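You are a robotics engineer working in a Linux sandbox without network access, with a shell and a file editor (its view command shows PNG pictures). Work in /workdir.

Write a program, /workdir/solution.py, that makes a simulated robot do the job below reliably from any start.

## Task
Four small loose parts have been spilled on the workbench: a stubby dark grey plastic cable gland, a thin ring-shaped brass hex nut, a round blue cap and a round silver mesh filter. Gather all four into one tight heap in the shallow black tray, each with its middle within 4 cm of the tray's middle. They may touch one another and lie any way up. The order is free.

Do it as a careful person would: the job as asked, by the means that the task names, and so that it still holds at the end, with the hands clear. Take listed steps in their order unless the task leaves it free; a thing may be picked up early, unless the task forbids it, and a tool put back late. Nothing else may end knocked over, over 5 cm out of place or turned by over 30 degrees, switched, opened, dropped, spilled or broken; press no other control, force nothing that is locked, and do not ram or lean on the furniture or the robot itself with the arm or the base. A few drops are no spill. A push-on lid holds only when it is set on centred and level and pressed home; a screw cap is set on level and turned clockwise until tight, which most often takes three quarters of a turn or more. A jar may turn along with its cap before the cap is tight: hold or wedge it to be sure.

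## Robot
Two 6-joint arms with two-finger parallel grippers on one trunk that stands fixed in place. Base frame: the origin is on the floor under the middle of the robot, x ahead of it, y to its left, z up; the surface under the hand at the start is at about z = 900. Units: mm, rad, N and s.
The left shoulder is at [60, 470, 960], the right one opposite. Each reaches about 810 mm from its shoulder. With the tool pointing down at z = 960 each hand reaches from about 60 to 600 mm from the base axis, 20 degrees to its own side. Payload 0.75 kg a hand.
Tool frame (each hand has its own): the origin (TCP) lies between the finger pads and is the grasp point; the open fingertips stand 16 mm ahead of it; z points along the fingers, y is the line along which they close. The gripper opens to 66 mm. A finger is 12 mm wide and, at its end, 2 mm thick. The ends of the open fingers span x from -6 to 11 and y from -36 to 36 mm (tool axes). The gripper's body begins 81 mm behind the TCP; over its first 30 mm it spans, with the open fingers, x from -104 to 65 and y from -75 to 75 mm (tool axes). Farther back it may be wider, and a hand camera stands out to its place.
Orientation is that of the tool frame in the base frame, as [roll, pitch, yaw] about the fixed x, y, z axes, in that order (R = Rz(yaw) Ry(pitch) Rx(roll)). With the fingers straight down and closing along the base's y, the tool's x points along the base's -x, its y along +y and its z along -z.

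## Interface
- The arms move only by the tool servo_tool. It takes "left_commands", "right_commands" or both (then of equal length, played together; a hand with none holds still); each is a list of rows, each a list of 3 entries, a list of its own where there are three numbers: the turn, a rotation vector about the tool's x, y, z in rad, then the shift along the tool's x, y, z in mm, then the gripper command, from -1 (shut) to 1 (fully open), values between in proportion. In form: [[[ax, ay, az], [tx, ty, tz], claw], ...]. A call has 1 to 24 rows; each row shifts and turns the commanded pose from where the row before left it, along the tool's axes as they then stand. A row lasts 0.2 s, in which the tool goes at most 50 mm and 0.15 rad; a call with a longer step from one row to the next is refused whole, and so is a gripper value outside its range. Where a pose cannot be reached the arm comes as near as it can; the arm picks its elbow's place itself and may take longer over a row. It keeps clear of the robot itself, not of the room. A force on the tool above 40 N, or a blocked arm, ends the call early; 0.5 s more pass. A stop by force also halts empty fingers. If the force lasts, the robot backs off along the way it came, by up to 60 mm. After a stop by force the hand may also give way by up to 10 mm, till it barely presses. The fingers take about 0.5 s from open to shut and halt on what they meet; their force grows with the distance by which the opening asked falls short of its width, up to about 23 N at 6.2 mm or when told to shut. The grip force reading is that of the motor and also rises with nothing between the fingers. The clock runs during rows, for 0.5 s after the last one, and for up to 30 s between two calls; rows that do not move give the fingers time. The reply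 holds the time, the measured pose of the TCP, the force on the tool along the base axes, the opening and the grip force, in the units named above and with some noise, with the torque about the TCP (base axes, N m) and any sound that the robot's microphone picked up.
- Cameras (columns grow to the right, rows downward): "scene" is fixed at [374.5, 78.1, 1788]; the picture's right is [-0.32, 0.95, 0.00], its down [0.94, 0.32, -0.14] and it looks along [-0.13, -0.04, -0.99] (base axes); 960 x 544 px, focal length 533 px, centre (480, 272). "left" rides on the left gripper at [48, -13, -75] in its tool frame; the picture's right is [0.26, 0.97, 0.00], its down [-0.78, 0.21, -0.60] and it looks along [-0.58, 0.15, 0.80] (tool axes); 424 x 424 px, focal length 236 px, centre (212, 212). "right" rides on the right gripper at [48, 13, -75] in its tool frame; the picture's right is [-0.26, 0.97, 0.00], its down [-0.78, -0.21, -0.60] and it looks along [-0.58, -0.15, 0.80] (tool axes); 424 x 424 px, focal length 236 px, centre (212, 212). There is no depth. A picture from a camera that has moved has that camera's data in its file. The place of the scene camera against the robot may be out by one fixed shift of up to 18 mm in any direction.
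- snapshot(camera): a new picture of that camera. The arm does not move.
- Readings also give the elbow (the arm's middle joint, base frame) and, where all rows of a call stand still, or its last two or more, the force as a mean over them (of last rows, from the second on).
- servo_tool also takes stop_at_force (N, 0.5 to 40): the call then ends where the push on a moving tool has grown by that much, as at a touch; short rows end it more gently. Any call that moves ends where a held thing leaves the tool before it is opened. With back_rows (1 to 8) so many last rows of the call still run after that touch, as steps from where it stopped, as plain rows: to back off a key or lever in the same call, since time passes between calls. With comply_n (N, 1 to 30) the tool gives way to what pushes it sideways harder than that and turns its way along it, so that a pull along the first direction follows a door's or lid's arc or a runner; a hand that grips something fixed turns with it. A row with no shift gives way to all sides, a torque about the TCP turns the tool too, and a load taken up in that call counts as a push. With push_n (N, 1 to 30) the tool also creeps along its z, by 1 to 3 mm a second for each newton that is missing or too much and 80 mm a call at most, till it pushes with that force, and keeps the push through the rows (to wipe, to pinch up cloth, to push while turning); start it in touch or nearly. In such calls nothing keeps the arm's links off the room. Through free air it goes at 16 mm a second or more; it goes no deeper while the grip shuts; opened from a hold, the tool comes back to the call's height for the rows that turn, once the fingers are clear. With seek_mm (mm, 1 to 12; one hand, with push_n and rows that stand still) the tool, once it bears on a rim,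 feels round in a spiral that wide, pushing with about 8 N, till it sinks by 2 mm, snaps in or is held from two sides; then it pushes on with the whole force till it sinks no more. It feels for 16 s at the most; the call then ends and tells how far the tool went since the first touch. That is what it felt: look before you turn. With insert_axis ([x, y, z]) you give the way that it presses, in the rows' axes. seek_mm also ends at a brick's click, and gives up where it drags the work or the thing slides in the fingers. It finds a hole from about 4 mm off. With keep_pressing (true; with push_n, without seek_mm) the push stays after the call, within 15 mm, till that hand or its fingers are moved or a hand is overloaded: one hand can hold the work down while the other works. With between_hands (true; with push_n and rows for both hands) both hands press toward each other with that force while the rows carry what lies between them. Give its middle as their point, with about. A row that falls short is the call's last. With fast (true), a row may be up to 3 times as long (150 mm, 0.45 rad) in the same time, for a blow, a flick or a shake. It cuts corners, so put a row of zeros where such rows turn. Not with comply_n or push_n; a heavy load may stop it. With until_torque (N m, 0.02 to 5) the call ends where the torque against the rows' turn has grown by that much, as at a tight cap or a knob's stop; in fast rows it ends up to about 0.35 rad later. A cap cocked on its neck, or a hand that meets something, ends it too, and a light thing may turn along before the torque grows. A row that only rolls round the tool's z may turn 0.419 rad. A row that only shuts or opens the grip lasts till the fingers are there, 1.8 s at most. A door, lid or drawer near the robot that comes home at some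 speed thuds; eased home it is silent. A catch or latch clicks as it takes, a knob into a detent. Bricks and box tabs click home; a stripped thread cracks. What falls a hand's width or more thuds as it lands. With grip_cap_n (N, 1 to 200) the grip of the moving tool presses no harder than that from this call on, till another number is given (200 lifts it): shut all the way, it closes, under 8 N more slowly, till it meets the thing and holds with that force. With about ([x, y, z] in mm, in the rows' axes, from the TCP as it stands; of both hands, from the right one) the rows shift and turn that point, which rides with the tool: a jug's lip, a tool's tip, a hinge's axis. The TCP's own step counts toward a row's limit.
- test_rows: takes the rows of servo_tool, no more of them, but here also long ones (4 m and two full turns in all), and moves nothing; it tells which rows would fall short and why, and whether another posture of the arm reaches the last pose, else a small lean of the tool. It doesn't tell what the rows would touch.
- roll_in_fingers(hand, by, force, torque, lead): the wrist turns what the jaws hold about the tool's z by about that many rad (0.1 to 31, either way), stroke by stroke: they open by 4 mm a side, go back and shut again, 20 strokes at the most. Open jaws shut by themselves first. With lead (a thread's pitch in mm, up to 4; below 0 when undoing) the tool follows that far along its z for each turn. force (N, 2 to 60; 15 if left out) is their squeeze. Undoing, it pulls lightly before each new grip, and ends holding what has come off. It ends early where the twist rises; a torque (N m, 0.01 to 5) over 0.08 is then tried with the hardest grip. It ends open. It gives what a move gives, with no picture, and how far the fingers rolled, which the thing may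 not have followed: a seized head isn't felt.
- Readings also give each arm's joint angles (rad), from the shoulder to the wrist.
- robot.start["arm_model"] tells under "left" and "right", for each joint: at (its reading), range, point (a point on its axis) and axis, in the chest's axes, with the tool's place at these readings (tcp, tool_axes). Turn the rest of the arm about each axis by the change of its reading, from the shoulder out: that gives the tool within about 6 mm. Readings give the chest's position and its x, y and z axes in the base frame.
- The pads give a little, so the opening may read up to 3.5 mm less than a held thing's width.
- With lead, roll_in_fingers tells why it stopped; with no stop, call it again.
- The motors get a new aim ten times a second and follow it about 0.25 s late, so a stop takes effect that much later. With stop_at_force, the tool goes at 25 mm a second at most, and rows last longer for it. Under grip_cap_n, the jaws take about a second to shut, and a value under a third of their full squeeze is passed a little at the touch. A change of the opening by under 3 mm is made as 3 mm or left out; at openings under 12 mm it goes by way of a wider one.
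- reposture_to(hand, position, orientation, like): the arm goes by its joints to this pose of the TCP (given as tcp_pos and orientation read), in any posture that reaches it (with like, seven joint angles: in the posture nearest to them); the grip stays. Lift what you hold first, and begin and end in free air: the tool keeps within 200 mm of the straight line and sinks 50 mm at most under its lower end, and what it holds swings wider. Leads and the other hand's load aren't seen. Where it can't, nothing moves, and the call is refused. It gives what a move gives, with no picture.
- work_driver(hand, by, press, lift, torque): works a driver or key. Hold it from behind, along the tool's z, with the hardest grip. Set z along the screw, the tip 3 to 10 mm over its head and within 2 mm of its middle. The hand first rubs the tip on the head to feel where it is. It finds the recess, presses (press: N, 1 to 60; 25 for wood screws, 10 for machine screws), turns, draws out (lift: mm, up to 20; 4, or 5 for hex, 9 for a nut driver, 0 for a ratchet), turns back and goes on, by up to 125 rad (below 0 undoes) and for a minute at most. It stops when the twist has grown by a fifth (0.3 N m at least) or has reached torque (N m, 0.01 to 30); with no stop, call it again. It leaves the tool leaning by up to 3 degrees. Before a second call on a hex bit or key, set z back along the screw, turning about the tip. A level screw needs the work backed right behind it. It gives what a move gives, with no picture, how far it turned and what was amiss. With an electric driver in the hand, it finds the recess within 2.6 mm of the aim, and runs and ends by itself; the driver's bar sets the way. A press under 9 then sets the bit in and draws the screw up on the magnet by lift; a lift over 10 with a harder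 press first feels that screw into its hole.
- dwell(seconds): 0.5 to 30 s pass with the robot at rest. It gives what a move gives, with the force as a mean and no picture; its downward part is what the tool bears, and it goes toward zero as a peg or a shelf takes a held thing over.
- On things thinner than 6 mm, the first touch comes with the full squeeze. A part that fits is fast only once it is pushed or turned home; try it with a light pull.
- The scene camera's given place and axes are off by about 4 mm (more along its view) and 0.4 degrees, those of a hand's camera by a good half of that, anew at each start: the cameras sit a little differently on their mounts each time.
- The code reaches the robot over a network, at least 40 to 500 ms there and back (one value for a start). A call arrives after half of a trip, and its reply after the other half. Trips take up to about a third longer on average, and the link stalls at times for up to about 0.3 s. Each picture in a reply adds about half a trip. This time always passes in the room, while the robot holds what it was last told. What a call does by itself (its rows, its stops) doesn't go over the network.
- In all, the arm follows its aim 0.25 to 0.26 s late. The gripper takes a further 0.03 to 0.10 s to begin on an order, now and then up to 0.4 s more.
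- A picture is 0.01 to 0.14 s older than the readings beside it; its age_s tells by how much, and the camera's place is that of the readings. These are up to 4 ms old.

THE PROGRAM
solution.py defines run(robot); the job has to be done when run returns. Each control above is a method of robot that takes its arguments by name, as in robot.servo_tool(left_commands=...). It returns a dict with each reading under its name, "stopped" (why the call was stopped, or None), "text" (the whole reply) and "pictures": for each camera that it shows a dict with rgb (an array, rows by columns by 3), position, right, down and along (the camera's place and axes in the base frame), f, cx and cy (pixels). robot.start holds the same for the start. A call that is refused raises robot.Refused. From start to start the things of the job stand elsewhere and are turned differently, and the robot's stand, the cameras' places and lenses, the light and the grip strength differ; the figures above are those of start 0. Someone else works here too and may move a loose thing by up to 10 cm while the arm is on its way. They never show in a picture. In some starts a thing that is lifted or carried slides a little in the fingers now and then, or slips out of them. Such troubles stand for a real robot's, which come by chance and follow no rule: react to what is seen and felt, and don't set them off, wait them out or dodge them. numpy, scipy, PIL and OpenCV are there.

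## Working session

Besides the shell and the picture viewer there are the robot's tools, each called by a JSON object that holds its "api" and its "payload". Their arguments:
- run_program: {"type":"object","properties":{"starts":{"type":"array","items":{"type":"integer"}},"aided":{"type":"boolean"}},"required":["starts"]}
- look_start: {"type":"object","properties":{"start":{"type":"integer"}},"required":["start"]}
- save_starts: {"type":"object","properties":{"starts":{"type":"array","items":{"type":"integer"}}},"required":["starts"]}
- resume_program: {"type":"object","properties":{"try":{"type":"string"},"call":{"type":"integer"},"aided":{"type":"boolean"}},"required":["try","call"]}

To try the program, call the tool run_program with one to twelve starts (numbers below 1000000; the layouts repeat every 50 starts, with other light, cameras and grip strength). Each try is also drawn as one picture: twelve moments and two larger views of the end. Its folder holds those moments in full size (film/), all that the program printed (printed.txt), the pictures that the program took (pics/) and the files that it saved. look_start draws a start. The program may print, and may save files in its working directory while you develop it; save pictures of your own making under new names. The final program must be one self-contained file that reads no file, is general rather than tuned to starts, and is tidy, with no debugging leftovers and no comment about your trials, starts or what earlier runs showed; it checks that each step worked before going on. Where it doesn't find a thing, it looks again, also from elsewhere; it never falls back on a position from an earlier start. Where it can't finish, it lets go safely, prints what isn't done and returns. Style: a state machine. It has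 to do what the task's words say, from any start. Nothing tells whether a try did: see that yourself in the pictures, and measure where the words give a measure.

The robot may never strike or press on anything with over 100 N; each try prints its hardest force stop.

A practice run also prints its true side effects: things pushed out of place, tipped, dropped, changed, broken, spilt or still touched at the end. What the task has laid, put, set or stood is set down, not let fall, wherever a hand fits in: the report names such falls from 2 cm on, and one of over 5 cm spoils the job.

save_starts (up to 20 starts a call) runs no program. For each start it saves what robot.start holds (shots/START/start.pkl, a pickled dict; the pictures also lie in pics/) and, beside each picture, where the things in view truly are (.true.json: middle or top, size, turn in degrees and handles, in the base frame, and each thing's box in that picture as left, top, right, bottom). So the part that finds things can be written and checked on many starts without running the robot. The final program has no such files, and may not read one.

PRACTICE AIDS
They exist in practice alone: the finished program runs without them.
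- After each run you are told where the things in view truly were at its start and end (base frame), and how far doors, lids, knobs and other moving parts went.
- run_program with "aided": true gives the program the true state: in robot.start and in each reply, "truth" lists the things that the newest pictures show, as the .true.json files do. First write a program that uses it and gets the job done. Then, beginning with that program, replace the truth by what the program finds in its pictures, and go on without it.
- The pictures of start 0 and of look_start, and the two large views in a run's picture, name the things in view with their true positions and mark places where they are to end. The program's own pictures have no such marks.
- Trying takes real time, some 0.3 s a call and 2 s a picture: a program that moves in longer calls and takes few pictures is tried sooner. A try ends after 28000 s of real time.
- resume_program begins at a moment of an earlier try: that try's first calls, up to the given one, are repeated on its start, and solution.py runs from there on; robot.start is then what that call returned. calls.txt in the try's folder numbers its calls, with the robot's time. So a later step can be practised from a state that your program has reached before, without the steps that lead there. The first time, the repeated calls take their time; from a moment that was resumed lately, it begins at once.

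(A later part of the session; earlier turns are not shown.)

```bash
cd /workdir; ls; wc -l core.py; cat core.py
```

```text
core.py
edgefit.py
fitcam.py
fitfinger.py
fitj.py
kin.py
ov.py
pics
probe_head.py
runs
shots
solution.py
start0
t_scene.py
627 core.py
"""Gather four loose parts into one heap in the middle of the black tray.

The scene camera finds the tray and the parts. Each arm measures its own pose error against the
tray's outline, homes in on a part with its hand camera, feels for the bench, grips, carries the
part low and sets it down by touch. Every placing is checked with the scene camera.
Lengths are in mm and angles in rad, in the base frame unless a name says otherwise.
"""
from dataclasses import dataclass

import cv2
import numpy as np
from scipy import ndimage
from scipy.optimize import least_squares
from scipy.spatial.transform import Rotation

# ---------------------------------------------------------------- the things

BENCH_Z = 900.0
WORK_AREA = ((190.0, -540.0), (690.0, 580.0))
TRAY_HALF = np.array([88.0, 70.0])
TRAY_RIM = 12.0
TRAY_FLOOR = 2.0
SLOT_RADIUS = 26.0      # the parts are set on a circle this wide round the tray's middle
HEAP_RADIUS = 35.0      # a part seen within this counts as gathered


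@dataclass(frozen=True)
class Kind:
    name: str
    colour: str
    radius: float
    width: float        # between the jaws
    height: float
    rings: tuple        # outline, as (radius, height, corners)

    @property
    def hexagonal(self):
        return self.rings[0][2] == 6


NUT = Kind("brass nut", "brass", 18.0, 31.0, 6.0, ((17.7, 0, 6), (17.7, 6, 6)))
CAP = Kind("blue cap", "blue", 15.5, 30.5, 11.0, ((15.2, 0, 24), (15.2, 11, 24)))
FILTER = Kind("mesh filter", "dark", 12.0, 24.0, 11.0, ((12.0, 0, 24), (12.0, 3, 24)))
GLAND = Kind("cable gland", "dark", 11.0, 19.0, 20.0, ((11.0, 0, 6), (11.0, 10, 6), (7.0, 20, 24)))
KINDS = (NUT, CAP, FILTER, GLAND)

# ---------------------------------------------------------------- the robot

JOINTS = [0, 1, 3, 4, 5, 6]
FULL_OPENING = 66.0
WRIST_TO_TCP = 200.0
MAX_STRETCH = 584.0     # shoulder to wrist, with the elbow still well bent
MAX_LEAN = np.radians(32)
GRIP_POINT = np.array([4.0, 0.0, 12.0])     # tool frame; goes on the part's axis
GRIP_FORCE = 14.0
CARRY_HEIGHT = 30.0
TRAVEL_Z = 1090.0
UP = np.array([0.0, 0.0, 1.0])


def turn(vector):
    return Rotation.from_rotvec(vector).as_matrix()


def turn_of(matrix):
    return Rotation.from_matrix(matrix).as_rotvec()


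def unit(angle):
    return np.stack([np.cos(angle), np.sin(angle)], axis=-1)


def bearing(vector):
    return np.arctan2(vector[1], vector[0])


def hand_axes(heading, lean):
    """Fingers down, leant towards the heading, and closing level and square to it."""
    return turn(UP * heading) @ turn([0.0, -lean, 0.0]) @ np.diag([-1.0, 1.0, -1.0])


def fingertips(opening):
    return np.array([[x, side * opening / 2, 16.0] for x in (-1.0, 9.0) for side in (-1, 1)])


def finger_ends(opening):
    """Tool-frame points round the last 20 mm of both fingers."""
    return np.array([[x, side * (opening / 2 + out), z]
                     for z, xs, thick in ((16, (-1, 4, 9), 2.5), (6, (-5, 3, 11), 5.5), (-4, (-8, 3, 13), 8.5))
                     for x in xs for out in (0.0, thick) for side in (-1, 1)], float)


def tcp_for(xy, z, axes, opening, point=GRIP_POINT):
    """The TCP that puts a tool-frame point over xy and the lowest fingertip at height z."""
    return np.r_[xy - (axes @ point)[:2], z - (fingertips(opening) @ axes[2]).min()]


# ---------------------------------------------------------------- pictures

def camera_pose(picture):
    axes = np.array([picture["right"], picture["down"], picture["along"]], float).T
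    return np.array(picture["position"], float), Rotation.from_matrix(axes).as_matrix()


def disc(radius):
    size = 2 * int(round(radius)) + 1
    return cv2.getStructuringElement(cv2.MORPH_ELLIPSE, (size, size))


def grown(mask, radius):
    return cv2.dilate(mask.astype(np.uint8), disc(radius)) > 0


class View:
    """A picture, balanced so that the bench is white, and the camera's pose."""

    def __init__(self, picture, pose=None):
        rgb = np.asarray(picture["rgb"], np.float32)[..., :3]
        soft = cv2.blur(rgb, (5, 5))
        low = soft.min(axis=2)
        white = np.median(soft[low >= 0.8 * np.percentile(low, 98)], axis=0)
        self.colour = rgb / np.maximum(white, 1.0)
        self.grey = self.colour.mean(axis=2)
        self.hidden = np.zeros(low.shape, bool)
        self.focal = float(picture["f"])
        self.middle = np.array([picture["cx"], picture["cy"]], float) - 0.5
        self.pose = pose or camera_pose(picture)

    def project(self, points, pose=None):
        position, axes = pose or self.pose
        local = (points - position) @ axes
        return local[..., :2] / np.maximum(local[..., 2:], 1.0) * self.focal + self.middle

    def find_edges(self, points, tangents, inside, pose, reach):
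        """Near each point of a dark thing's outline, find the true step from dark to light.

        Returns a function of the camera's pose that gives the misses in pixels, and which points count.
        """
        at = self.project(points, pose)
        along = self.project(points + tangents, pose) - at
        normal = along[:, ::-1] * [1, -1] / (np.linalg.norm(along, axis=1, keepdims=True) + 1e-9)
        normal *= np.sign(((at - self.project(points + inside, pose)) * normal).sum(axis=1, keepdims=True))
        steps = np.arange(-reach - 4, reach + 4.1, 0.5)
        path = at[:, None] + normal[:, None] * steps[None, :, None]
        profile = ndimage.map_coordinates(np.where(self.hidden, np.nan, self.grey),
                                          [path[..., 1], path[..., 0]], order=1, cval=np.nan)
        windows = np.lib.stride_tricks.sliding_window_view(profile, 13, axis=1)
        dark, light = windows[..., :3].mean(axis=2), windows[..., -3:].mean(axis=2)
        rise = np.nan_to_num((windows[..., 9] - windows[..., 3]) * (dark < 0.42) + 0 * windows.sum(axis=2))
        best = np.argmax(rise * np.exp(-0.2 * (steps[6:-6] / reach) ** 2), axis=1)
        row = np.arange(len(points))
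        dark, light, window = dark[row, best], light[row, best], windows[row, best]
        found = (rise[row, best] > 0.12) & (light - dark > 0.25)
        share = (light[found, None] - window[found]) / (light - dark)[found, None]
        offset = steps[best[found]] - 0.25 + 0.5 * np.clip(share, 0, 1).sum(axis=1)
        edge = at[found] + normal[found] * offset[:, None]
        return lambda p, pts=points: ((self.project(pts[found], p) - edge) * normal[found]).sum(axis=1), found


class Plan:
    """What a view shows, laid flat on a level plane. Rows run along x and columns along y."""

    def __init__(self, view, low, high, step, z=BENCH_Z):
        self.view, self.low, self.step, self.z = view, np.array(low, float), step, z
        self.xy = np.stack(np.meshgrid(*[np.arange(a, b, step) for a, b in zip(low, high)], indexing="ij"), -1)
        pixels = view.project(np.dstack([self.xy, np.full(self.xy.shape[:2], z)])).astype(np.float32)
        self.colour = cv2.remap(view.colour, pixels, None, cv2.INTER_LINEAR)
        self.seen = cv2.remap((~view.hidden).astype(np.float32), pixels, None, cv2.INTER_LINEAR) > 0.99
        red, green, blue = np.moveaxis(self.colour, 2, 0)
        self.grey = self.colour.mean(axis=2)
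        spread = np.ptp(self.colour, axis=2)
        masks = {
            "white": (self.grey > 0.6) & (spread < 0.14),
            "dark": (self.grey < 0.5) & (spread < 0.11),
            "blue": (blue - red > 0.25) & (blue - green > 0.17),
            "brass": (red - blue > 0.17) & (green - blue > 0.06) & (red > green),
            "mat": (green - red > 0.08) & (abs(blue - green) < 0.1),
        }
        self.mask = {name: mask & self.seen for name, mask in masks.items()}

    def sample(self, image, xy):
        index = np.moveaxis((xy - self.low) / self.step, -1, 0)
        return ndimage.map_coordinates(image, index, order=1, mode="nearest")

    def polygon(self, points):
        """The mask that a convex body with these corners covers from the camera."""
        flat = (on_plane(points, self.view.pose[0], self.z) - self.low) / self.step
        mask = np.zeros(self.seen.shape, np.uint8)
        cv2.fillConvexPoly(mask, cv2.convexHull(np.round(flat[:, ::-1]).astype(np.int32)), 1)
        return mask > 0


def on_plane(points, eye, z):
    return eye[:2] + (points[..., :2] - eye[:2]) * (eye[2] - z) / (eye[2] - points[..., 2:])


# ---------------------------------------------------------------- the tray

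@dataclass
class Tray:
    xy: np.ndarray
    yaw: float

    def outside(self, xy):
        """How far points lie beyond the rim; below zero inside."""
        local = np.abs((xy - self.xy) @ unit(np.array([self.yaw, self.yaw + np.pi / 2])).T) - TRAY_HALF
        return np.linalg.norm(np.maximum(local, 0), axis=-1) + np.minimum(local.max(axis=-1), 0)

    def corners(self, margin=0.0):
        axes = unit(np.array([self.yaw, self.yaw + np.pi / 2]))
        return np.array([np.r_[self.xy + ((TRAY_HALF + margin) * [a, b]) @ axes, BENCH_Z + z]
                         for a in (-1, 1) for b in (-1, 1) for z in (0, TRAY_RIM)])

    def outline(self, eye):
        """Points, tangents and inward directions of the four edges that bound it as seen from eye."""
        points, tangents, inward = [], [], []
        for side in range(4):
            out = np.r_[unit(self.yaw + side * np.pi / 2), 0.0]
            along = np.cross(UP, out)
            middle = np.r_[self.xy, BENCH_Z] + out * TRAY_HALF[side % 2]
            if (eye - middle) @ out < 0:
                middle[2] += TRAY_RIM
            for t in np.linspace(-1, 1, 20) * (TRAY_HALF[1 - side % 2] - 10):
                points.append(middle + t * along)
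                tangents.append(along)
                inward.append(-out)
        return np.array(points), np.array(tangents), np.array(inward)


def spot_tray(view):
    """Roughly where a dark rectangle of the tray's size lies on a lighter ground, or None."""
    plan = Plan(view, np.array(WORK_AREA[0]) - 60, np.array(WORK_AREA[1]) + 60, 4.0, BENCH_Z + TRAY_RIM / 2)
    dark = (plan.mask["dark"] & (plan.grey < 0.38)).astype(np.float32)
    light = (plan.seen & (plan.grey >= 0.38)).astype(np.float32)
    grid = np.stack(np.mgrid[-36:37, -36:37], -1) * plan.step
    best, best_score = None, 0.55
    for yaw in np.radians(np.arange(0, 180, 4)):
        beyond = Tray(np.zeros(2), yaw).outside(grid)
        inner, band = (beyond < -3).astype(np.float32), ((beyond > 3) & (beyond < 22)).astype(np.float32)
        score = (cv2.filter2D(dark, -1, inner / inner.sum(), borderType=cv2.BORDER_CONSTANT) ** 2
                 * cv2.filter2D(light, -1, band / band.sum(), borderType=cv2.BORDER_CONSTANT))
        peak = np.unravel_index(score.argmax(), score.shape)
        if score[peak] > best_score:
            best, best_score = Tray(plan.xy[peak].copy(), yaw), score[peak]
    return best


def outline_holds(misses, found, tolerance):
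    """Whether all four of the tray's edges were found where the fit puts them."""
    good = found.copy()
    good[found] = np.abs(misses) < tolerance
    return good.reshape(4, -1).sum(axis=1).min() >= 4 and good.mean() > 0.5


def find_tray(view):
    tray = spot_tray(view)
    if tray is None:
        return None
    for reach in (7, 4, 2):
        points, tangents, inward = tray.outline(view.pose[0])
        misses, found = view.find_edges(points, tangents, inward, view.pose, reach)
        middle = np.r_[tray.xy, BENCH_Z]

        def cost(v):
            moved = (points - middle) @ turn(UP * v[2] / 100).T - inward * v[3] + middle + np.r_[v[:2], 0]
            return np.r_[misses(view.pose, moved), v * 0.05]
        fit = least_squares(cost, np.zeros(4), loss="cauchy", f_scale=reach / 4)
        tray = Tray(tray.xy + fit.x[:2], tray.yaw + fit.x[2] / 100)
    return tray if outline_holds(fit.fun[:-4], found, 1.5) else None


# ---------------------------------------------------------------- the parts

@dataclass
class Part:
    kind: Kind
    xy: np.ndarray
    z: float            # of what it lies on
    corner: float       # bearing of a corner, if it has six
    doubt: float        # about 1 for a clear sighting
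    blob: np.ndarray    # the plan's points that it covers


def body_points(kind, corner):
    return np.vstack([np.c_[radius * unit(corner + np.arange(n) * 2 * np.pi / n), np.full(n, z)]
                      for radius, z, n in kind.rings])


def fit_outline(kind, blob, eye, z):
    """Place the kind's body so that its outline matches the blob's: xy, corner bearing and misfit."""
    directions = unit(np.arange(36) * np.pi / 18)
    extent = (blob @ directions.T).max(axis=0)
    design = np.c_[directions, np.ones(36)]
    best = None
    for corner in np.radians(np.arange(0, 60, 4) if kind.hexagonal else [0]):
        body, xy, weight = body_points(kind, corner), blob.mean(axis=0), np.ones(36)
        for _ in range(4):
            gap = extent - (on_plane(body + np.r_[xy, z], eye, z) @ directions.T).max(axis=0)
            step = np.linalg.lstsq(design * weight[:, None], gap * weight, rcond=None)[0]
            rest = gap - design @ step
            xy, weight = xy + step[:2], 1 / np.sqrt(1 + (rest / 1.5) ** 2)
        shape = np.sqrt(np.mean(rest ** 2))
        if best is None or shape < best[0]:
            best = shape, xy, corner, step[2]
    shape, xy, corner, swell = best
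    return xy, corner, shape + 0.7 * abs(swell)


def blobs(plan, mask, core):
    """Part-sized solid patches of a mask, split where they meet at a neck narrower than twice core."""
    solid = cv2.morphologyEx(mask.astype(np.uint8), cv2.MORPH_CLOSE, disc(1.5 / plan.step))
    for contour in cv2.findContours(solid, cv2.RETR_LIST, cv2.CHAIN_APPROX_SIMPLE)[0]:
        if cv2.minEnclosingCircle(contour)[1] * plan.step < 26:
            cv2.fillConvexPoly(solid, cv2.convexHull(contour), 1)
    labels, _ = ndimage.label(cv2.erode(solid, disc(core / plan.step)))
    pad = int((core + 14) / plan.step)
    for index, box in enumerate(ndimage.find_objects(labels), 1):
        if max(s.stop - s.start for s in box) * plan.step < 60:
            box = tuple(slice(max(s.start - pad, 0), s.stop + pad) for s in box)
            yield box, grown(labels[box] == index, (core + 3) / plan.step) & (solid[box] > 0)


def find_loose(plan, kind, tray):
    """Everything outside the tray that looks like this kind, likeliest first."""
    mask = plan.mask[kind.colour]
    if tray is not None and kind.colour == "dark":
        mask = mask & ~plan.polygon(tray.corners(2.5))
    sightings = []
    for box, blob in blobs(plan, mask, 0.5 * kind.radius):
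        around = grown(blob, 9 / plan.step) & ~grown(blob, 3 / plan.step) & plan.seen[box]
        inner = ~grown(~blob, 3 / plan.step)
        if not around.any() or not inner.any():
            continue
        white, mat = (plan.mask[name][box][around].mean() for name in ("white", "mat"))
        xy, corner, doubt = fit_outline(kind, plan.xy[box][blob], plan.view.pose[0], plan.z)
        doubt += 2.0 * (1 - white) + 3.0 * max(0.0, 1 - white - mat)
        if kind.colour == "dark":
            shine = np.percentile(plan.grey[box][inner], 85)
            doubt += 20 * max(0.0, 0.5 - shine if kind is FILTER else shine - 0.42)
        else:
            filled = mask[box][~grown(~blob, 7 / plan.step)].mean() if kind is NUT else 1 - mask[box][inner].mean()
            doubt += 6 * max(0.0, filled - 0.25)
        if doubt < 6:
            sightings.append(Part(kind, xy, plan.z, corner, doubt, plan.xy[box][blob]))
    return sorted(sightings, key=lambda part: part.doubt)


# ---------------------------------------------------------------- an arm

class Trouble(Exception):
    """A step did not work; the job goes on from a fresh look."""


class Arm:
    """One arm, moved in corrected base-frame poses.

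    Its readings are taken to be off by six joint offsets and a shift, which looks at the tray measure.
    """

    def __init__(self, robot, side):
        self.robot, self.side = robot, side
        start, model = robot.start, robot.start["arm_model"][side]
        chest, chest_axes = np.array(start["chest position"]), np.array(start["chest axes"]).T
        self.home_q = np.array(model["at"])[JOINTS]
        self.pivots = np.array(model["point"])[JOINTS] @ chest_axes.T + chest
        self.axes = np.array(model["axis"])[JOINTS] @ chest_axes.T
        self.axes /= np.linalg.norm(self.axes, axis=1, keepdims=True)
        self.limits = np.array(model["range"])[JOINTS]
        self.home_tcp = chest_axes @ model["tcp"] + chest
        self.home_axes = Rotation.from_matrix(chest_axes @ np.array(model["tool_axes"]).T).as_matrix()
        self.shoulder = self.pivots[1]
        self.mirror = 1.0 if side == "right" else -1.0
        self.opening = FULL_OPENING
        self.slack = np.zeros(6)    # each joint's side of its friction band, -1 to 1
        self.read(start)
        self.aim = self.q
        position, axes = camera_pose(start["pictures"][side])
        tcp, tool, _ = self.forward(self.q)
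        self.stated_mount = tool.T @ (position - tcp)
        self.mount, self.mount_axes = self.stated_mount, tool.T @ axes
        self.mount_weight = np.eye(3) / 2.5 ** 2
        self.forget_calibration()

    # ---- kinematics

    def forward(self, q):
        """TCP, tool axes and Jacobian at these joint angles."""
        rotation, shift, axes, pivots = np.eye(3), np.zeros(3), [], []
        for axis, pivot, step in zip(self.axes, self.pivots, turn(self.axes * (q - self.home_q)[:, None])):
            axes.append(rotation @ axis)
            pivots.append(rotation @ pivot + shift)
            shift = shift + rotation @ (pivot - step @ pivot)
            rotation = rotation @ step
        tcp = rotation @ self.home_tcp + shift
        return tcp, rotation @ self.home_axes, np.hstack([np.cross(axes, tcp - np.array(pivots)), axes]).T

    def solve(self, tcp, tool, q):
        for _ in range(40):
            at, axes, jacobian = self.forward(q)
            step = np.linalg.lstsq(jacobian, np.r_[tcp - at, turn_of(tool @ axes.T)], rcond=None)[0]
            size = np.abs(step).max()
            q = q + step * min(1.0, 0.25 / (size + 1e-12))
            if size < 1e-5:
                return q
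        raise Trouble(f"the {self.side} arm cannot reach {np.round(tcp)}")

    def pose(self):
        tcp, tool, _ = self.forward(self.q + self.error[:6])
        return tcp + self.error[6:], tool

    def tip_z(self):
        tcp, tool = self.pose()
        return tcp[2] + (fingertips(self.width) @ tool[2]).min()

    def stretch(self, tcp, tool):
        return np.linalg.norm(tcp - WRIST_TO_TCP * tool[:, 2] - self.shoulder, axis=-1)

    def within_reach(self, tcp, tool):
        """The same pose, drawn in towards the shoulder as far as the arm needs."""
        wrist = tcp - WRIST_TO_TCP * tool[:, 2] - self.shoulder
        excess = np.linalg.norm(wrist[:2]) - np.sqrt(MAX_STRETCH ** 2 - wrist[2] ** 2)
        return tcp - np.r_[unit(bearing(wrist)), 0] * max(excess, 0.0)

    def heading_to(self, xy):
        return bearing(xy - self.shoulder[:2])

    def lean_needed(self, xy):
        for lean in np.radians(np.arange(0, 60, 2)):
            tool = hand_axes(self.heading_to(xy), lean)
            if self.stretch(tcp_for(xy, BENCH_Z + CARRY_HEIGHT, tool, 0), tool) <= MAX_STRETCH:
                return lean
        return np.pi

    # ---- moving

    def read(self, reply):
        self.width = reply[self.side + "_gripper_width"]
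        tool = Rotation.from_euler("xyz", reply[self.side + "_orientation"]).as_matrix()
        self.q = self.solve(np.array(reply[self.side + "_tcp_pos"]), tool,
                            np.array(reply[self.side + "_joint angles"])[JOINTS])

    def command_for(self, q, slack):
        """The pose to ask for so that friction leaves the joints at q."""
        radius = np.linalg.norm((self.forward(q)[0] - self.shoulder)[:2])
        forwards = np.array([0.15, 0.45, 0.7, 0.15, 0.1, 0.15])
        backwards = np.array([-0.15, 0.6 - 0.0046 * radius, -0.2, -0.15, -0.4, -0.15])
        lead = np.radians(backwards + (forwards - backwards) * (slack + 1) / 2)
        return self.forward(q + lead)[:2]

    def send(self, rows, **options):
        claw = self.opening / FULL_OPENING * 2 - 1
        for first in range(0, len(rows), 24):
            commands = [[[float(v) for v in row[:3]], [float(v) for v in row[3:]], float(claw)]
                        for row in rows[first:first + 24]]
            reply = self.robot.servo_tool(**{self.side + "_commands": commands}, **options)
            self.read(reply)
            if reply["stopped"]:
                self.aim = self.q
                raise Trouble(reply["stopped"])

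    def move(self, *poses, step=30.0, pressing=False):
        """Go straight through the poses, by step mm a row."""
        q, slack, rows = self.aim, self.slack, []
        tcp, tool, _ = self.forward(q + self.error[:6])
        tcp = tcp + self.error[6:]
        commands = [self.command_for(q, slack)]
        for goal, goal_tool in poses:
            swing = turn_of(tool.T @ goal_tool)
            count = int(max(np.linalg.norm(goal - tcp) / step, np.linalg.norm(swing) / 0.1)) + 1
            for share in np.arange(1, count + 1) / count:
                ahead = self.solve(tcp + share * (goal - tcp) - self.error[6:], tool @ turn(swing * share),
                                   q + self.error[:6]) - self.error[:6]
                if np.any(ahead < self.limits[:, 0]) or np.any(ahead > self.limits[:, 1]):
                    raise Trouble(f"a joint of the {self.side} arm would pass its stop")
                taken_up = np.clip(slack + (ahead - q) / 0.001, -1, 1)
                if np.abs(taken_up - slack)[1:3].max() > 1:
                    commands.append(self.command_for(q, taken_up))
                q, slack = ahead, taken_up
                commands.append(self.command_for(q, slack))
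            tcp, tool = goal, goal_tool
        for (a, a_tool), (b, b_tool) in zip(commands, commands[1:]):
            swing = turn_of(a_tool.T @ b_tool)
            count = int(max(np.linalg.norm(b - a) / 48, np.linalg.norm(swing) / 0.14)) + 1
            rows += [np.r_[swing, (a_tool @ turn(swing * k / count)).T @ (b - a)] / count for k in range(count)]
        self.slack = slack
        self.send(rows + [np.zeros(6)])
        self.aim = q if pressing else self.q

    def settle(self, tcp, tool, step=15.0, tolerance=1.5):
        """Move, then work off what the joints' friction leaves over."""
        for _ in range(3):
            self.move((tcp, tool), step=step)
            miss = self.pose()[0] - tcp
            if np.linalg.norm(miss * [1, 1, 0.4]) < tolerance:
                return
        if np.linalg.norm(miss) > 15:
            raise Trouble(f"the {self.side} arm does not get to its place")

    def set_grip(self, opening, **options):
        self.opening = min(opening, FULL_OPENING)
        self.send([np.zeros(6)] * 2, **options)

    def touch_down(self, tcp, tool):
        """Sink towards a pose that should be in touch until the hand stops following; how far above it that is."""
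        height, short_steps = self.pose()[0][2], 0
        for depth in np.arange(-1.0, 24.0, 4.0):
            self.move((tcp - UP * depth, tool), step=4.5, pressing=True)
            before, height = height, self.pose()[0][2]
            short_steps = short_steps + 1 if before - height < 1.8 else 0
            if short_steps >= 2 or (short_steps and height - (tcp[2] - depth) > 5):
                return height - tcp[2]
        raise Trouble("nothing was felt under the hand")

    def rise(self, z):
        """Go straight up till the fingertips are at least this high."""
        tcp, tool = self.pose()
        if self.tip_z() < z:
            self.move((self.within_reach(tcp + UP * (z - self.tip_z()), tool), tool), step=10.0)

    def travel(self, tcp, tool):
        """Go to a pose by way of free air over everything on the bench."""
        self.rise(BENCH_Z + 40)
        here, here_tool = self.pose()
        z = max(min(TRAVEL_Z, max(here[2], tcp[2]) + 0.3 * np.linalg.norm(tcp - here)), tcp[2])
        self.move((self.within_reach(np.r_[here[:2], max(z, here[2])], here_tool), here_tool),
                  (self.within_reach(np.r_[tcp[:2], z], tool), tool), (tcp, tool))

    def park(self):
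        heading = -self.mirror * np.radians(45)
        tcp = np.r_[self.shoulder[:2] + 290 * unit(heading), TRAVEL_Z]
        if np.linalg.norm(self.pose()[0] - tcp) > 60:
            self.rise(BENCH_Z + 40)
            self.opening = FULL_OPENING
            self.travel(tcp, hand_axes(0.0, 0.0))

    # ---- seeing

    def finger_edges(self, opening):
        """For each finger, the tool-frame corners of the outline that the hand camera sees."""
        for side in (-1, 1):
            back = (16.2, 8.0, -12.0) if side == self.mirror else (15.3, 8.3, -12.0)
            corners = np.array([back, (9.0, -0.5, 16.0), (-1.0, -0.5, 16.0), (-12.8, 2.6, -17.0)])
            yield side, (corners + [0, opening / 2, 0]) * [1, side, 1]

    def fit_mount(self, view):
        """Refine the camera's place on the hand from where it sees the open fingers."""
        points, tangents, inward = [], [], []
        for _, corners in self.finger_edges(FULL_OPENING):
            for a, b, count in zip(corners, corners[1:], (14, 6, 14)):
                for share in np.linspace(0.15, 0.85, count):
                    points.append(a + (b - a) * share)
                    tangents.append((b - a) / 30)
                    inward.append((corners.mean(axis=0) - points[-1]) / 30)
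        prior, mount = np.linalg.cholesky(self.mount_weight).T, self.mount
        for reach in (10, 4, 2):
            misses, found = view.find_edges(np.array(points), np.array(tangents), np.array(inward),
                                            (mount, self.mount_axes), reach)
            fit = least_squares(lambda m: np.r_[misses((m, self.mount_axes)), prior @ (m - self.mount)],
                                mount, loss="soft_l1", f_scale=0.5)
            mount = fit.x
        good = found.copy()
        good[found] = np.abs(fit.fun[:-3]) < 1
        if good.reshape(2, -1).sum(axis=1).min() >= 12 and np.linalg.norm(mount - self.stated_mount) < 12:
            self.mount = mount
            self.mount_weight = 0.5 * self.mount_weight + fit.jac[:-3].T @ fit.jac[:-3] + np.eye(3) * 0.08

    def camera(self, tcp, tool):
        return tcp + tool @ self.mount, tool @ self.mount_axes

    def look(self):
        view = View(self.robot.snapshot(camera=self.side)["pictures"][self.side])
        if self.width > FULL_OPENING - 1:
            self.fit_mount(view)
        hidden = np.zeros(view.hidden.shape, np.uint8)
        for _, corners in self.finger_edges(self.width):
            back, near, far, inner = view.project(corners, (self.mount, self.mount_axes))
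            outline = np.array([near + 8 * (back - near), near, far, far + 8 * (inner - far)])
            cv2.fillConvexPoly(hidden, np.round(outline).astype(np.int32), 1)
        view.hidden = grown(hidden, 3)
        view.pose = self.camera(*self.pose())
        return view

    # ---- calibration

    def forget_calibration(self):
        self.error = np.zeros(9)
        self.spread = np.diag(np.r_[np.radians([1.5, 1.2, 1.2, 3.0, 2.0, 3.0]), 12.0, 12.0, 6.0] ** 2)
        self.calibrated = False

    def tray_viewpoints(self, tray):
        """Two reachable poses, unlike each other, whose pictures show the whole tray clear of the fingers."""
        ray = self.mount_axes @ np.array([0.0, -0.5, 1.0]) / np.sqrt(1.25)
        poses = []
        for lean in np.radians(np.arange(12, 50, 2)):
            if poses and lean < poses[0][2] + np.radians(10):
                continue
            tool = hand_axes(self.heading_to(tray.xy) + np.radians(-12 if poses else 18) * self.mirror, lean)
            tcp = np.r_[tray.xy, BENCH_Z] - tool @ (ray * 275 + self.mount)
            if self.stretch(tcp, tool) < MAX_STRETCH:
                poses.append((tcp, tool, lean))
        return [pose[:2] for pose in poses[:2]]

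    def calibrate_on(self, tray):
        """Correct the pose error from one look at the tray; whether the look was good."""
        view = self.look()
        apparent = spot_tray(view)
        if apparent is None or np.linalg.norm(apparent.xy - tray.xy) > 70:
            return False
        tcp, tool = self.pose()
        effect = np.hstack([self.forward(self.q + self.error[:6])[2], np.eye(6, 3)])
        spread = effect @ self.spread @ effect.T + np.diag(np.r_[[0.7] * 3, [0.004] * 3] ** 2)
        prior = np.linalg.cholesky(np.linalg.inv(spread)).T

        def camera(change):
            return self.camera(tcp + change[:3], turn(change[3:]) @ tool)
        change = np.r_[tray.xy - apparent.xy, np.zeros(4)]
        for reach in (24, 12, 6, 3, 3):
            misses, found = view.find_edges(*tray.outline(camera(change)[0]), camera(change), reach)
            fit = least_squares(lambda c: np.r_[2 * misses(camera(c)), prior @ c], change,
                                loss="soft_l1", f_scale=reach / 3, x_scale=[1, 1, 1, 0.01, 0.01, 0.01])
            change = fit.x
        if not outline_holds(fit.fun[:-6], found, 3.0):
            return False
        gain = self.spread @ effect.T @ np.linalg.inv(spread)
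        self.error = self.error + gain @ change
        self.spread = self.spread - gain @ (spread - np.linalg.inv(fit.jac.T @ fit.jac)) @ gain.T
        return True
```

```bash
cd /workdir; cat t_scene.py; cat probe_head.py; cat solution.py | head -80; ls runs runs/005_start3 runs/005_start3/pics | head -80
```

```text
import pickle,json,time,sys
from core import *
N={'brass nut':'brass back nut','blue cap':'thread cap','mesh filter':'mesh filter','cable gland':'cable gland'}
for i in range(30):
    s=pickle.load(open(f'shots/{i}/start.pkl','rb'))
    T={x['name']:x for x in json.load(open(f'shots/{i}/pics/000_scene.true.json'))['things'] if 'centre' in x}
    t0=time.time(); v=View(s['pictures']['scene']); tr=find_tray(v)
    off=tr.xy-T['antistatic tray']['centre'][:2] if tr else np.zeros(2)
    o='%2d tray %s %s'%(i,off.round(1),tr and round((np.degrees(tr.yaw)-T['antistatic tray']['yaw']+90)%180-90,1))
    pl=Plan(v,*WORK_AREA,1.0)
    for k in KINDS:
        S=find_loose(pl,k,tr)
        o+=' | '+' '.join('%.0f,%.0f:%.1f'%(*(p.xy-off-T[N[k.name]]['centre'][:2]),p.doubt) for p in S[:2])
    print(o,'%.1fs'%(time.time()-t0))
import numpy as np, pickle, time
from scipy.spatial.transform import Rotation as Rot
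LOG=[]
DOWN=np.diag([-1.,1,-1])
def pose(r,h): return np.array(r[h+'_tcp_pos']), Rot.from_euler('xyz',r[h+'_orientation']).as_matrix()
class P:
    def __init__(s,robot):
        s.robot=robot; r=robot.start
        s.cmd={h:pose(r,h) for h in('left','right')}
        s.T={x['name']:x for x in r.get('truth',[]) if 'centre' in x}
        LOG.append(('start',None,None,None,r))
    def rows(s,h,p,R,g,n=None,still=0):
        p0,R0=s.cmd[h]
        rv=Rot.from_matrix(R0.T@R).as_rotvec()
        if n is None: n=int(max(1,np.ceil(np.linalg.norm(p-p0)/35),np.ceil(np.linalg.norm(rv)/.12)))
        out=[];Rc=R0
        for i in range(n):
            out.append([list(map(float,rv/n)),list(map(float,Rc.T@(p-p0)/n)),g])
            Rc=Rc@Rot.from_rotvec(rv/n).as_matrix()
        out+=[[[0,0,0],[0,0,0],g]]*still
        s.cmd[h]=(np.array(p,float),R)
        return out
    def go(s,h,p,R=DOWN,g=1,n=None,still=0,tag='',**k):
        p=np.array(p,float)
        r=s.robot.servo_tool(**{h+'_commands':s.rows(h,p,R,g,n,still)},**k)
        q,Q=pose(r,h)
        print(tag,h[0],'t',r['clock'],'cmd',np.round(p,1),'err',np.round(q-p,1),'rot',np.round(np.degrees(Rot.from_matrix(Q@R.T).as_rotvec()),1),'F',r[h+'_ft_force'],'w',r[h+'_gripper_width'],r[h+'_finger_force'],r['stopped'] or '')
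        LOG.append((tag,h,p,R,r)); s.last=r
        return r
    def snap(s,c,tag=''):
        r=s.robot.snapshot(camera=c); LOG.append((tag,c,None,None,r)); return r
SH={'left':np.array([60,470.]),'right':np.array([60,-470.])}
def orient(h,p,tilt=0,yaw=0):
    d=np.array(p[:2])-SH[h]; a=np.arctan2(d[1],d[0])+np.radians(yaw)
    return Rot.from_euler('z',a).as_matrix()@Rot.from_euler('y',-np.radians(tilt)).as_matrix()@DOWN
def polar(h,r,a,z):
    a=np.radians(a)*(1 if h=='right' else -1)
    return np.r_[SH[h]+r*np.array([np.cos(a),np.sin(a)]),z]
import numpy as np, pickle, time
from scipy.spatial.transform import Rotation as Rot
LOG=[]
DOWN=np.diag([-1.,1,-1])
def pose(r,h): return np.array(r[h+'_tcp_pos']), Rot.from_euler('xyz',r[h+'_orientation']).as_matrix()
class P:
    def __init__(s,robot):
        s.robot=robot; r=robot.start
        s.cmd={h:pose(r,h) for h in('left','right')}
        s.T={x['name']:x for x in r.get('truth',[]) if 'centre' in x}
        LOG.append(('start',None,None,None,r))
    def rows(s,h,p,R,g,n=None,still=0):
        p0,R0=s.cmd[h]
        rv=Rot.from_matrix(R0.T@R).as_rotvec()
        if n is None: n=int(max(1,np.ceil(np.linalg.norm(p-p0)/35),np.ceil(np.linalg.norm(rv)/.12)))
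        out=[];Rc=R0
        for i in range(n):
            out.append([list(map(float,rv/n)),list(map(float,Rc.T@(p-p0)/n)),g])
            Rc=Rc@Rot.from_rotvec(rv/n).as_matrix()
        out+=[[[0,0,0],[0,0,0],g]]*still
        s.cmd[h]=(np.array(p,float),R)
        return out
    def go(s,h,p,R=DOWN,g=1,n=None,still=0,tag='',**k):
        p=np.array(p,float)
        r=s.robot.servo_tool(**{h+'_commands':s.rows(h,p,R,g,n,still)},**k)
        q,Q=pose(r,h)
        print(tag,h[0],'t',r['clock'],'cmd',np.round(p,1),'err',np.round(q-p,1),'rot',np.round(np.degrees(Rot.from_matrix(Q@R.T).as_rotvec()),1),'F',r[h+'_ft_force'],'w',r[h+'_gripper_width'],r[h+'_finger_force'],r['stopped'] or '')
        LOG.append((tag,h,p,R,r)); s.last=r
        return r
    def snap(s,c,tag=''):
        r=s.robot.snapshot(camera=c); LOG.append((tag,c,None,None,r)); return r
SH={'left':np.array([60,470.]),'right':np.array([60,-470.])}
def orient(h,p,tilt=0,yaw=0):
    d=np.array(p[:2])-SH[h]; a=np.arctan2(d[1],d[0])+np.radians(yaw)
    return Rot.from_euler('z',a).as_matrix()@Rot.from_euler('y',-np.radians(tilt)).as_matrix()@DOWN
def polar(h,r,a,z):
    a=np.radians(a)*(1 if h=='right' else -1)
    return np.r_[SH[h]+r*np.array([np.cos(a),np.sin(a)]),z]
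def run(robot):
    s=P(robot)
    try:
        s.go('left',[300,500,1100]); s.go('right',[300,-450,1100])
        s.snap('scene')
        rng=np.random.default_rng(1)
        tray=np.array(s.T['antistatic tray']['centre'])
        for h,sg in(('right',-1),('left',1)):
            d=tray[:2]-SH[h]; rt=np.linalg.norm(d); at=abs(np.degrees(np.arctan2(d[1],d[0])))
            for k in range(12):
                tilt=rng.uniform(0,30); z=rng.uniform(1010,1080)
                zw=z-960+200*np.cos(np.radians(tilt)); rmax=np.sqrt(575**2-zw**2)+170*np.sin(np.radians(tilt))
                r=min(rmax,rt-rng.uniform(0,60)-(z-900)*np.tan(np.radians(tilt)))
                p=polar(h,r,at+rng.uniform(-8,8),z)
                s.go(h,p,orient(h,p,tilt,rng.uniform(-30,30)),tag='view'); s.snap(h)
            for tilt,r in((0,480),(20,590)):
              c=polar(h,r,50,1000); R=orient(h,c,tilt)
              s.go(h,c,R)
              for ax in (R[:,1],np.cross(R[:,1],[0,0,1]),np.array([0,0,1.])):
                for d in [3,6,9,15,12,9,6,3,0,-5,-15,-10,-5,0]:
                    s.go(h,c+d*ax,R,tag='ax')
            s.go(h,polar(h,400,50,1100),orient(h,polar(h,400,50,1100)))
            s.go(h,[300,sg*450,1100])
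    finally:
        pickle.dump(LOG,open('log.pkl','wb'))
        print('\n'*0+' '*3000)
runs:
003_start0
004_start0
004_start1
005_start12
005_start2
005_start3

runs/005_start3:
calls.txt
film
film.png
log.pkl
pics
printed.txt
solution.py

runs/005_start3/pics:
000_left.json
000_left.png
000_right.json
000_right.png
000_scene.json
000_scene.png
004_scene.json
004_scene.png
006_right.json
006_right.png
009_right.json
009_right.png
011_right.json
011_right.png
013_right.json
013_right.png
016_right.json
016_right.png
018_right.json
018_right.png
020_right.json
020_right.png
023_right.json
023_right.png
025_right.json
025_right.png
027_right.json
027_right.png
030_right.json
030_right.png
032_right.json
032_right.png
138_left.json
138_left.png
140_left.json
140_left.png
142_left.json
142_left.png
144_left.json
144_left.png
146_left.json
146_left.png
149_left.json
149_left.png
151_left.json
151_left.png
153_left.json
153_left.png
155_left.json
155_left.png
158_left.json
158_left.png
160_left.json
160_left.png
162_left.json
162_left.png
```

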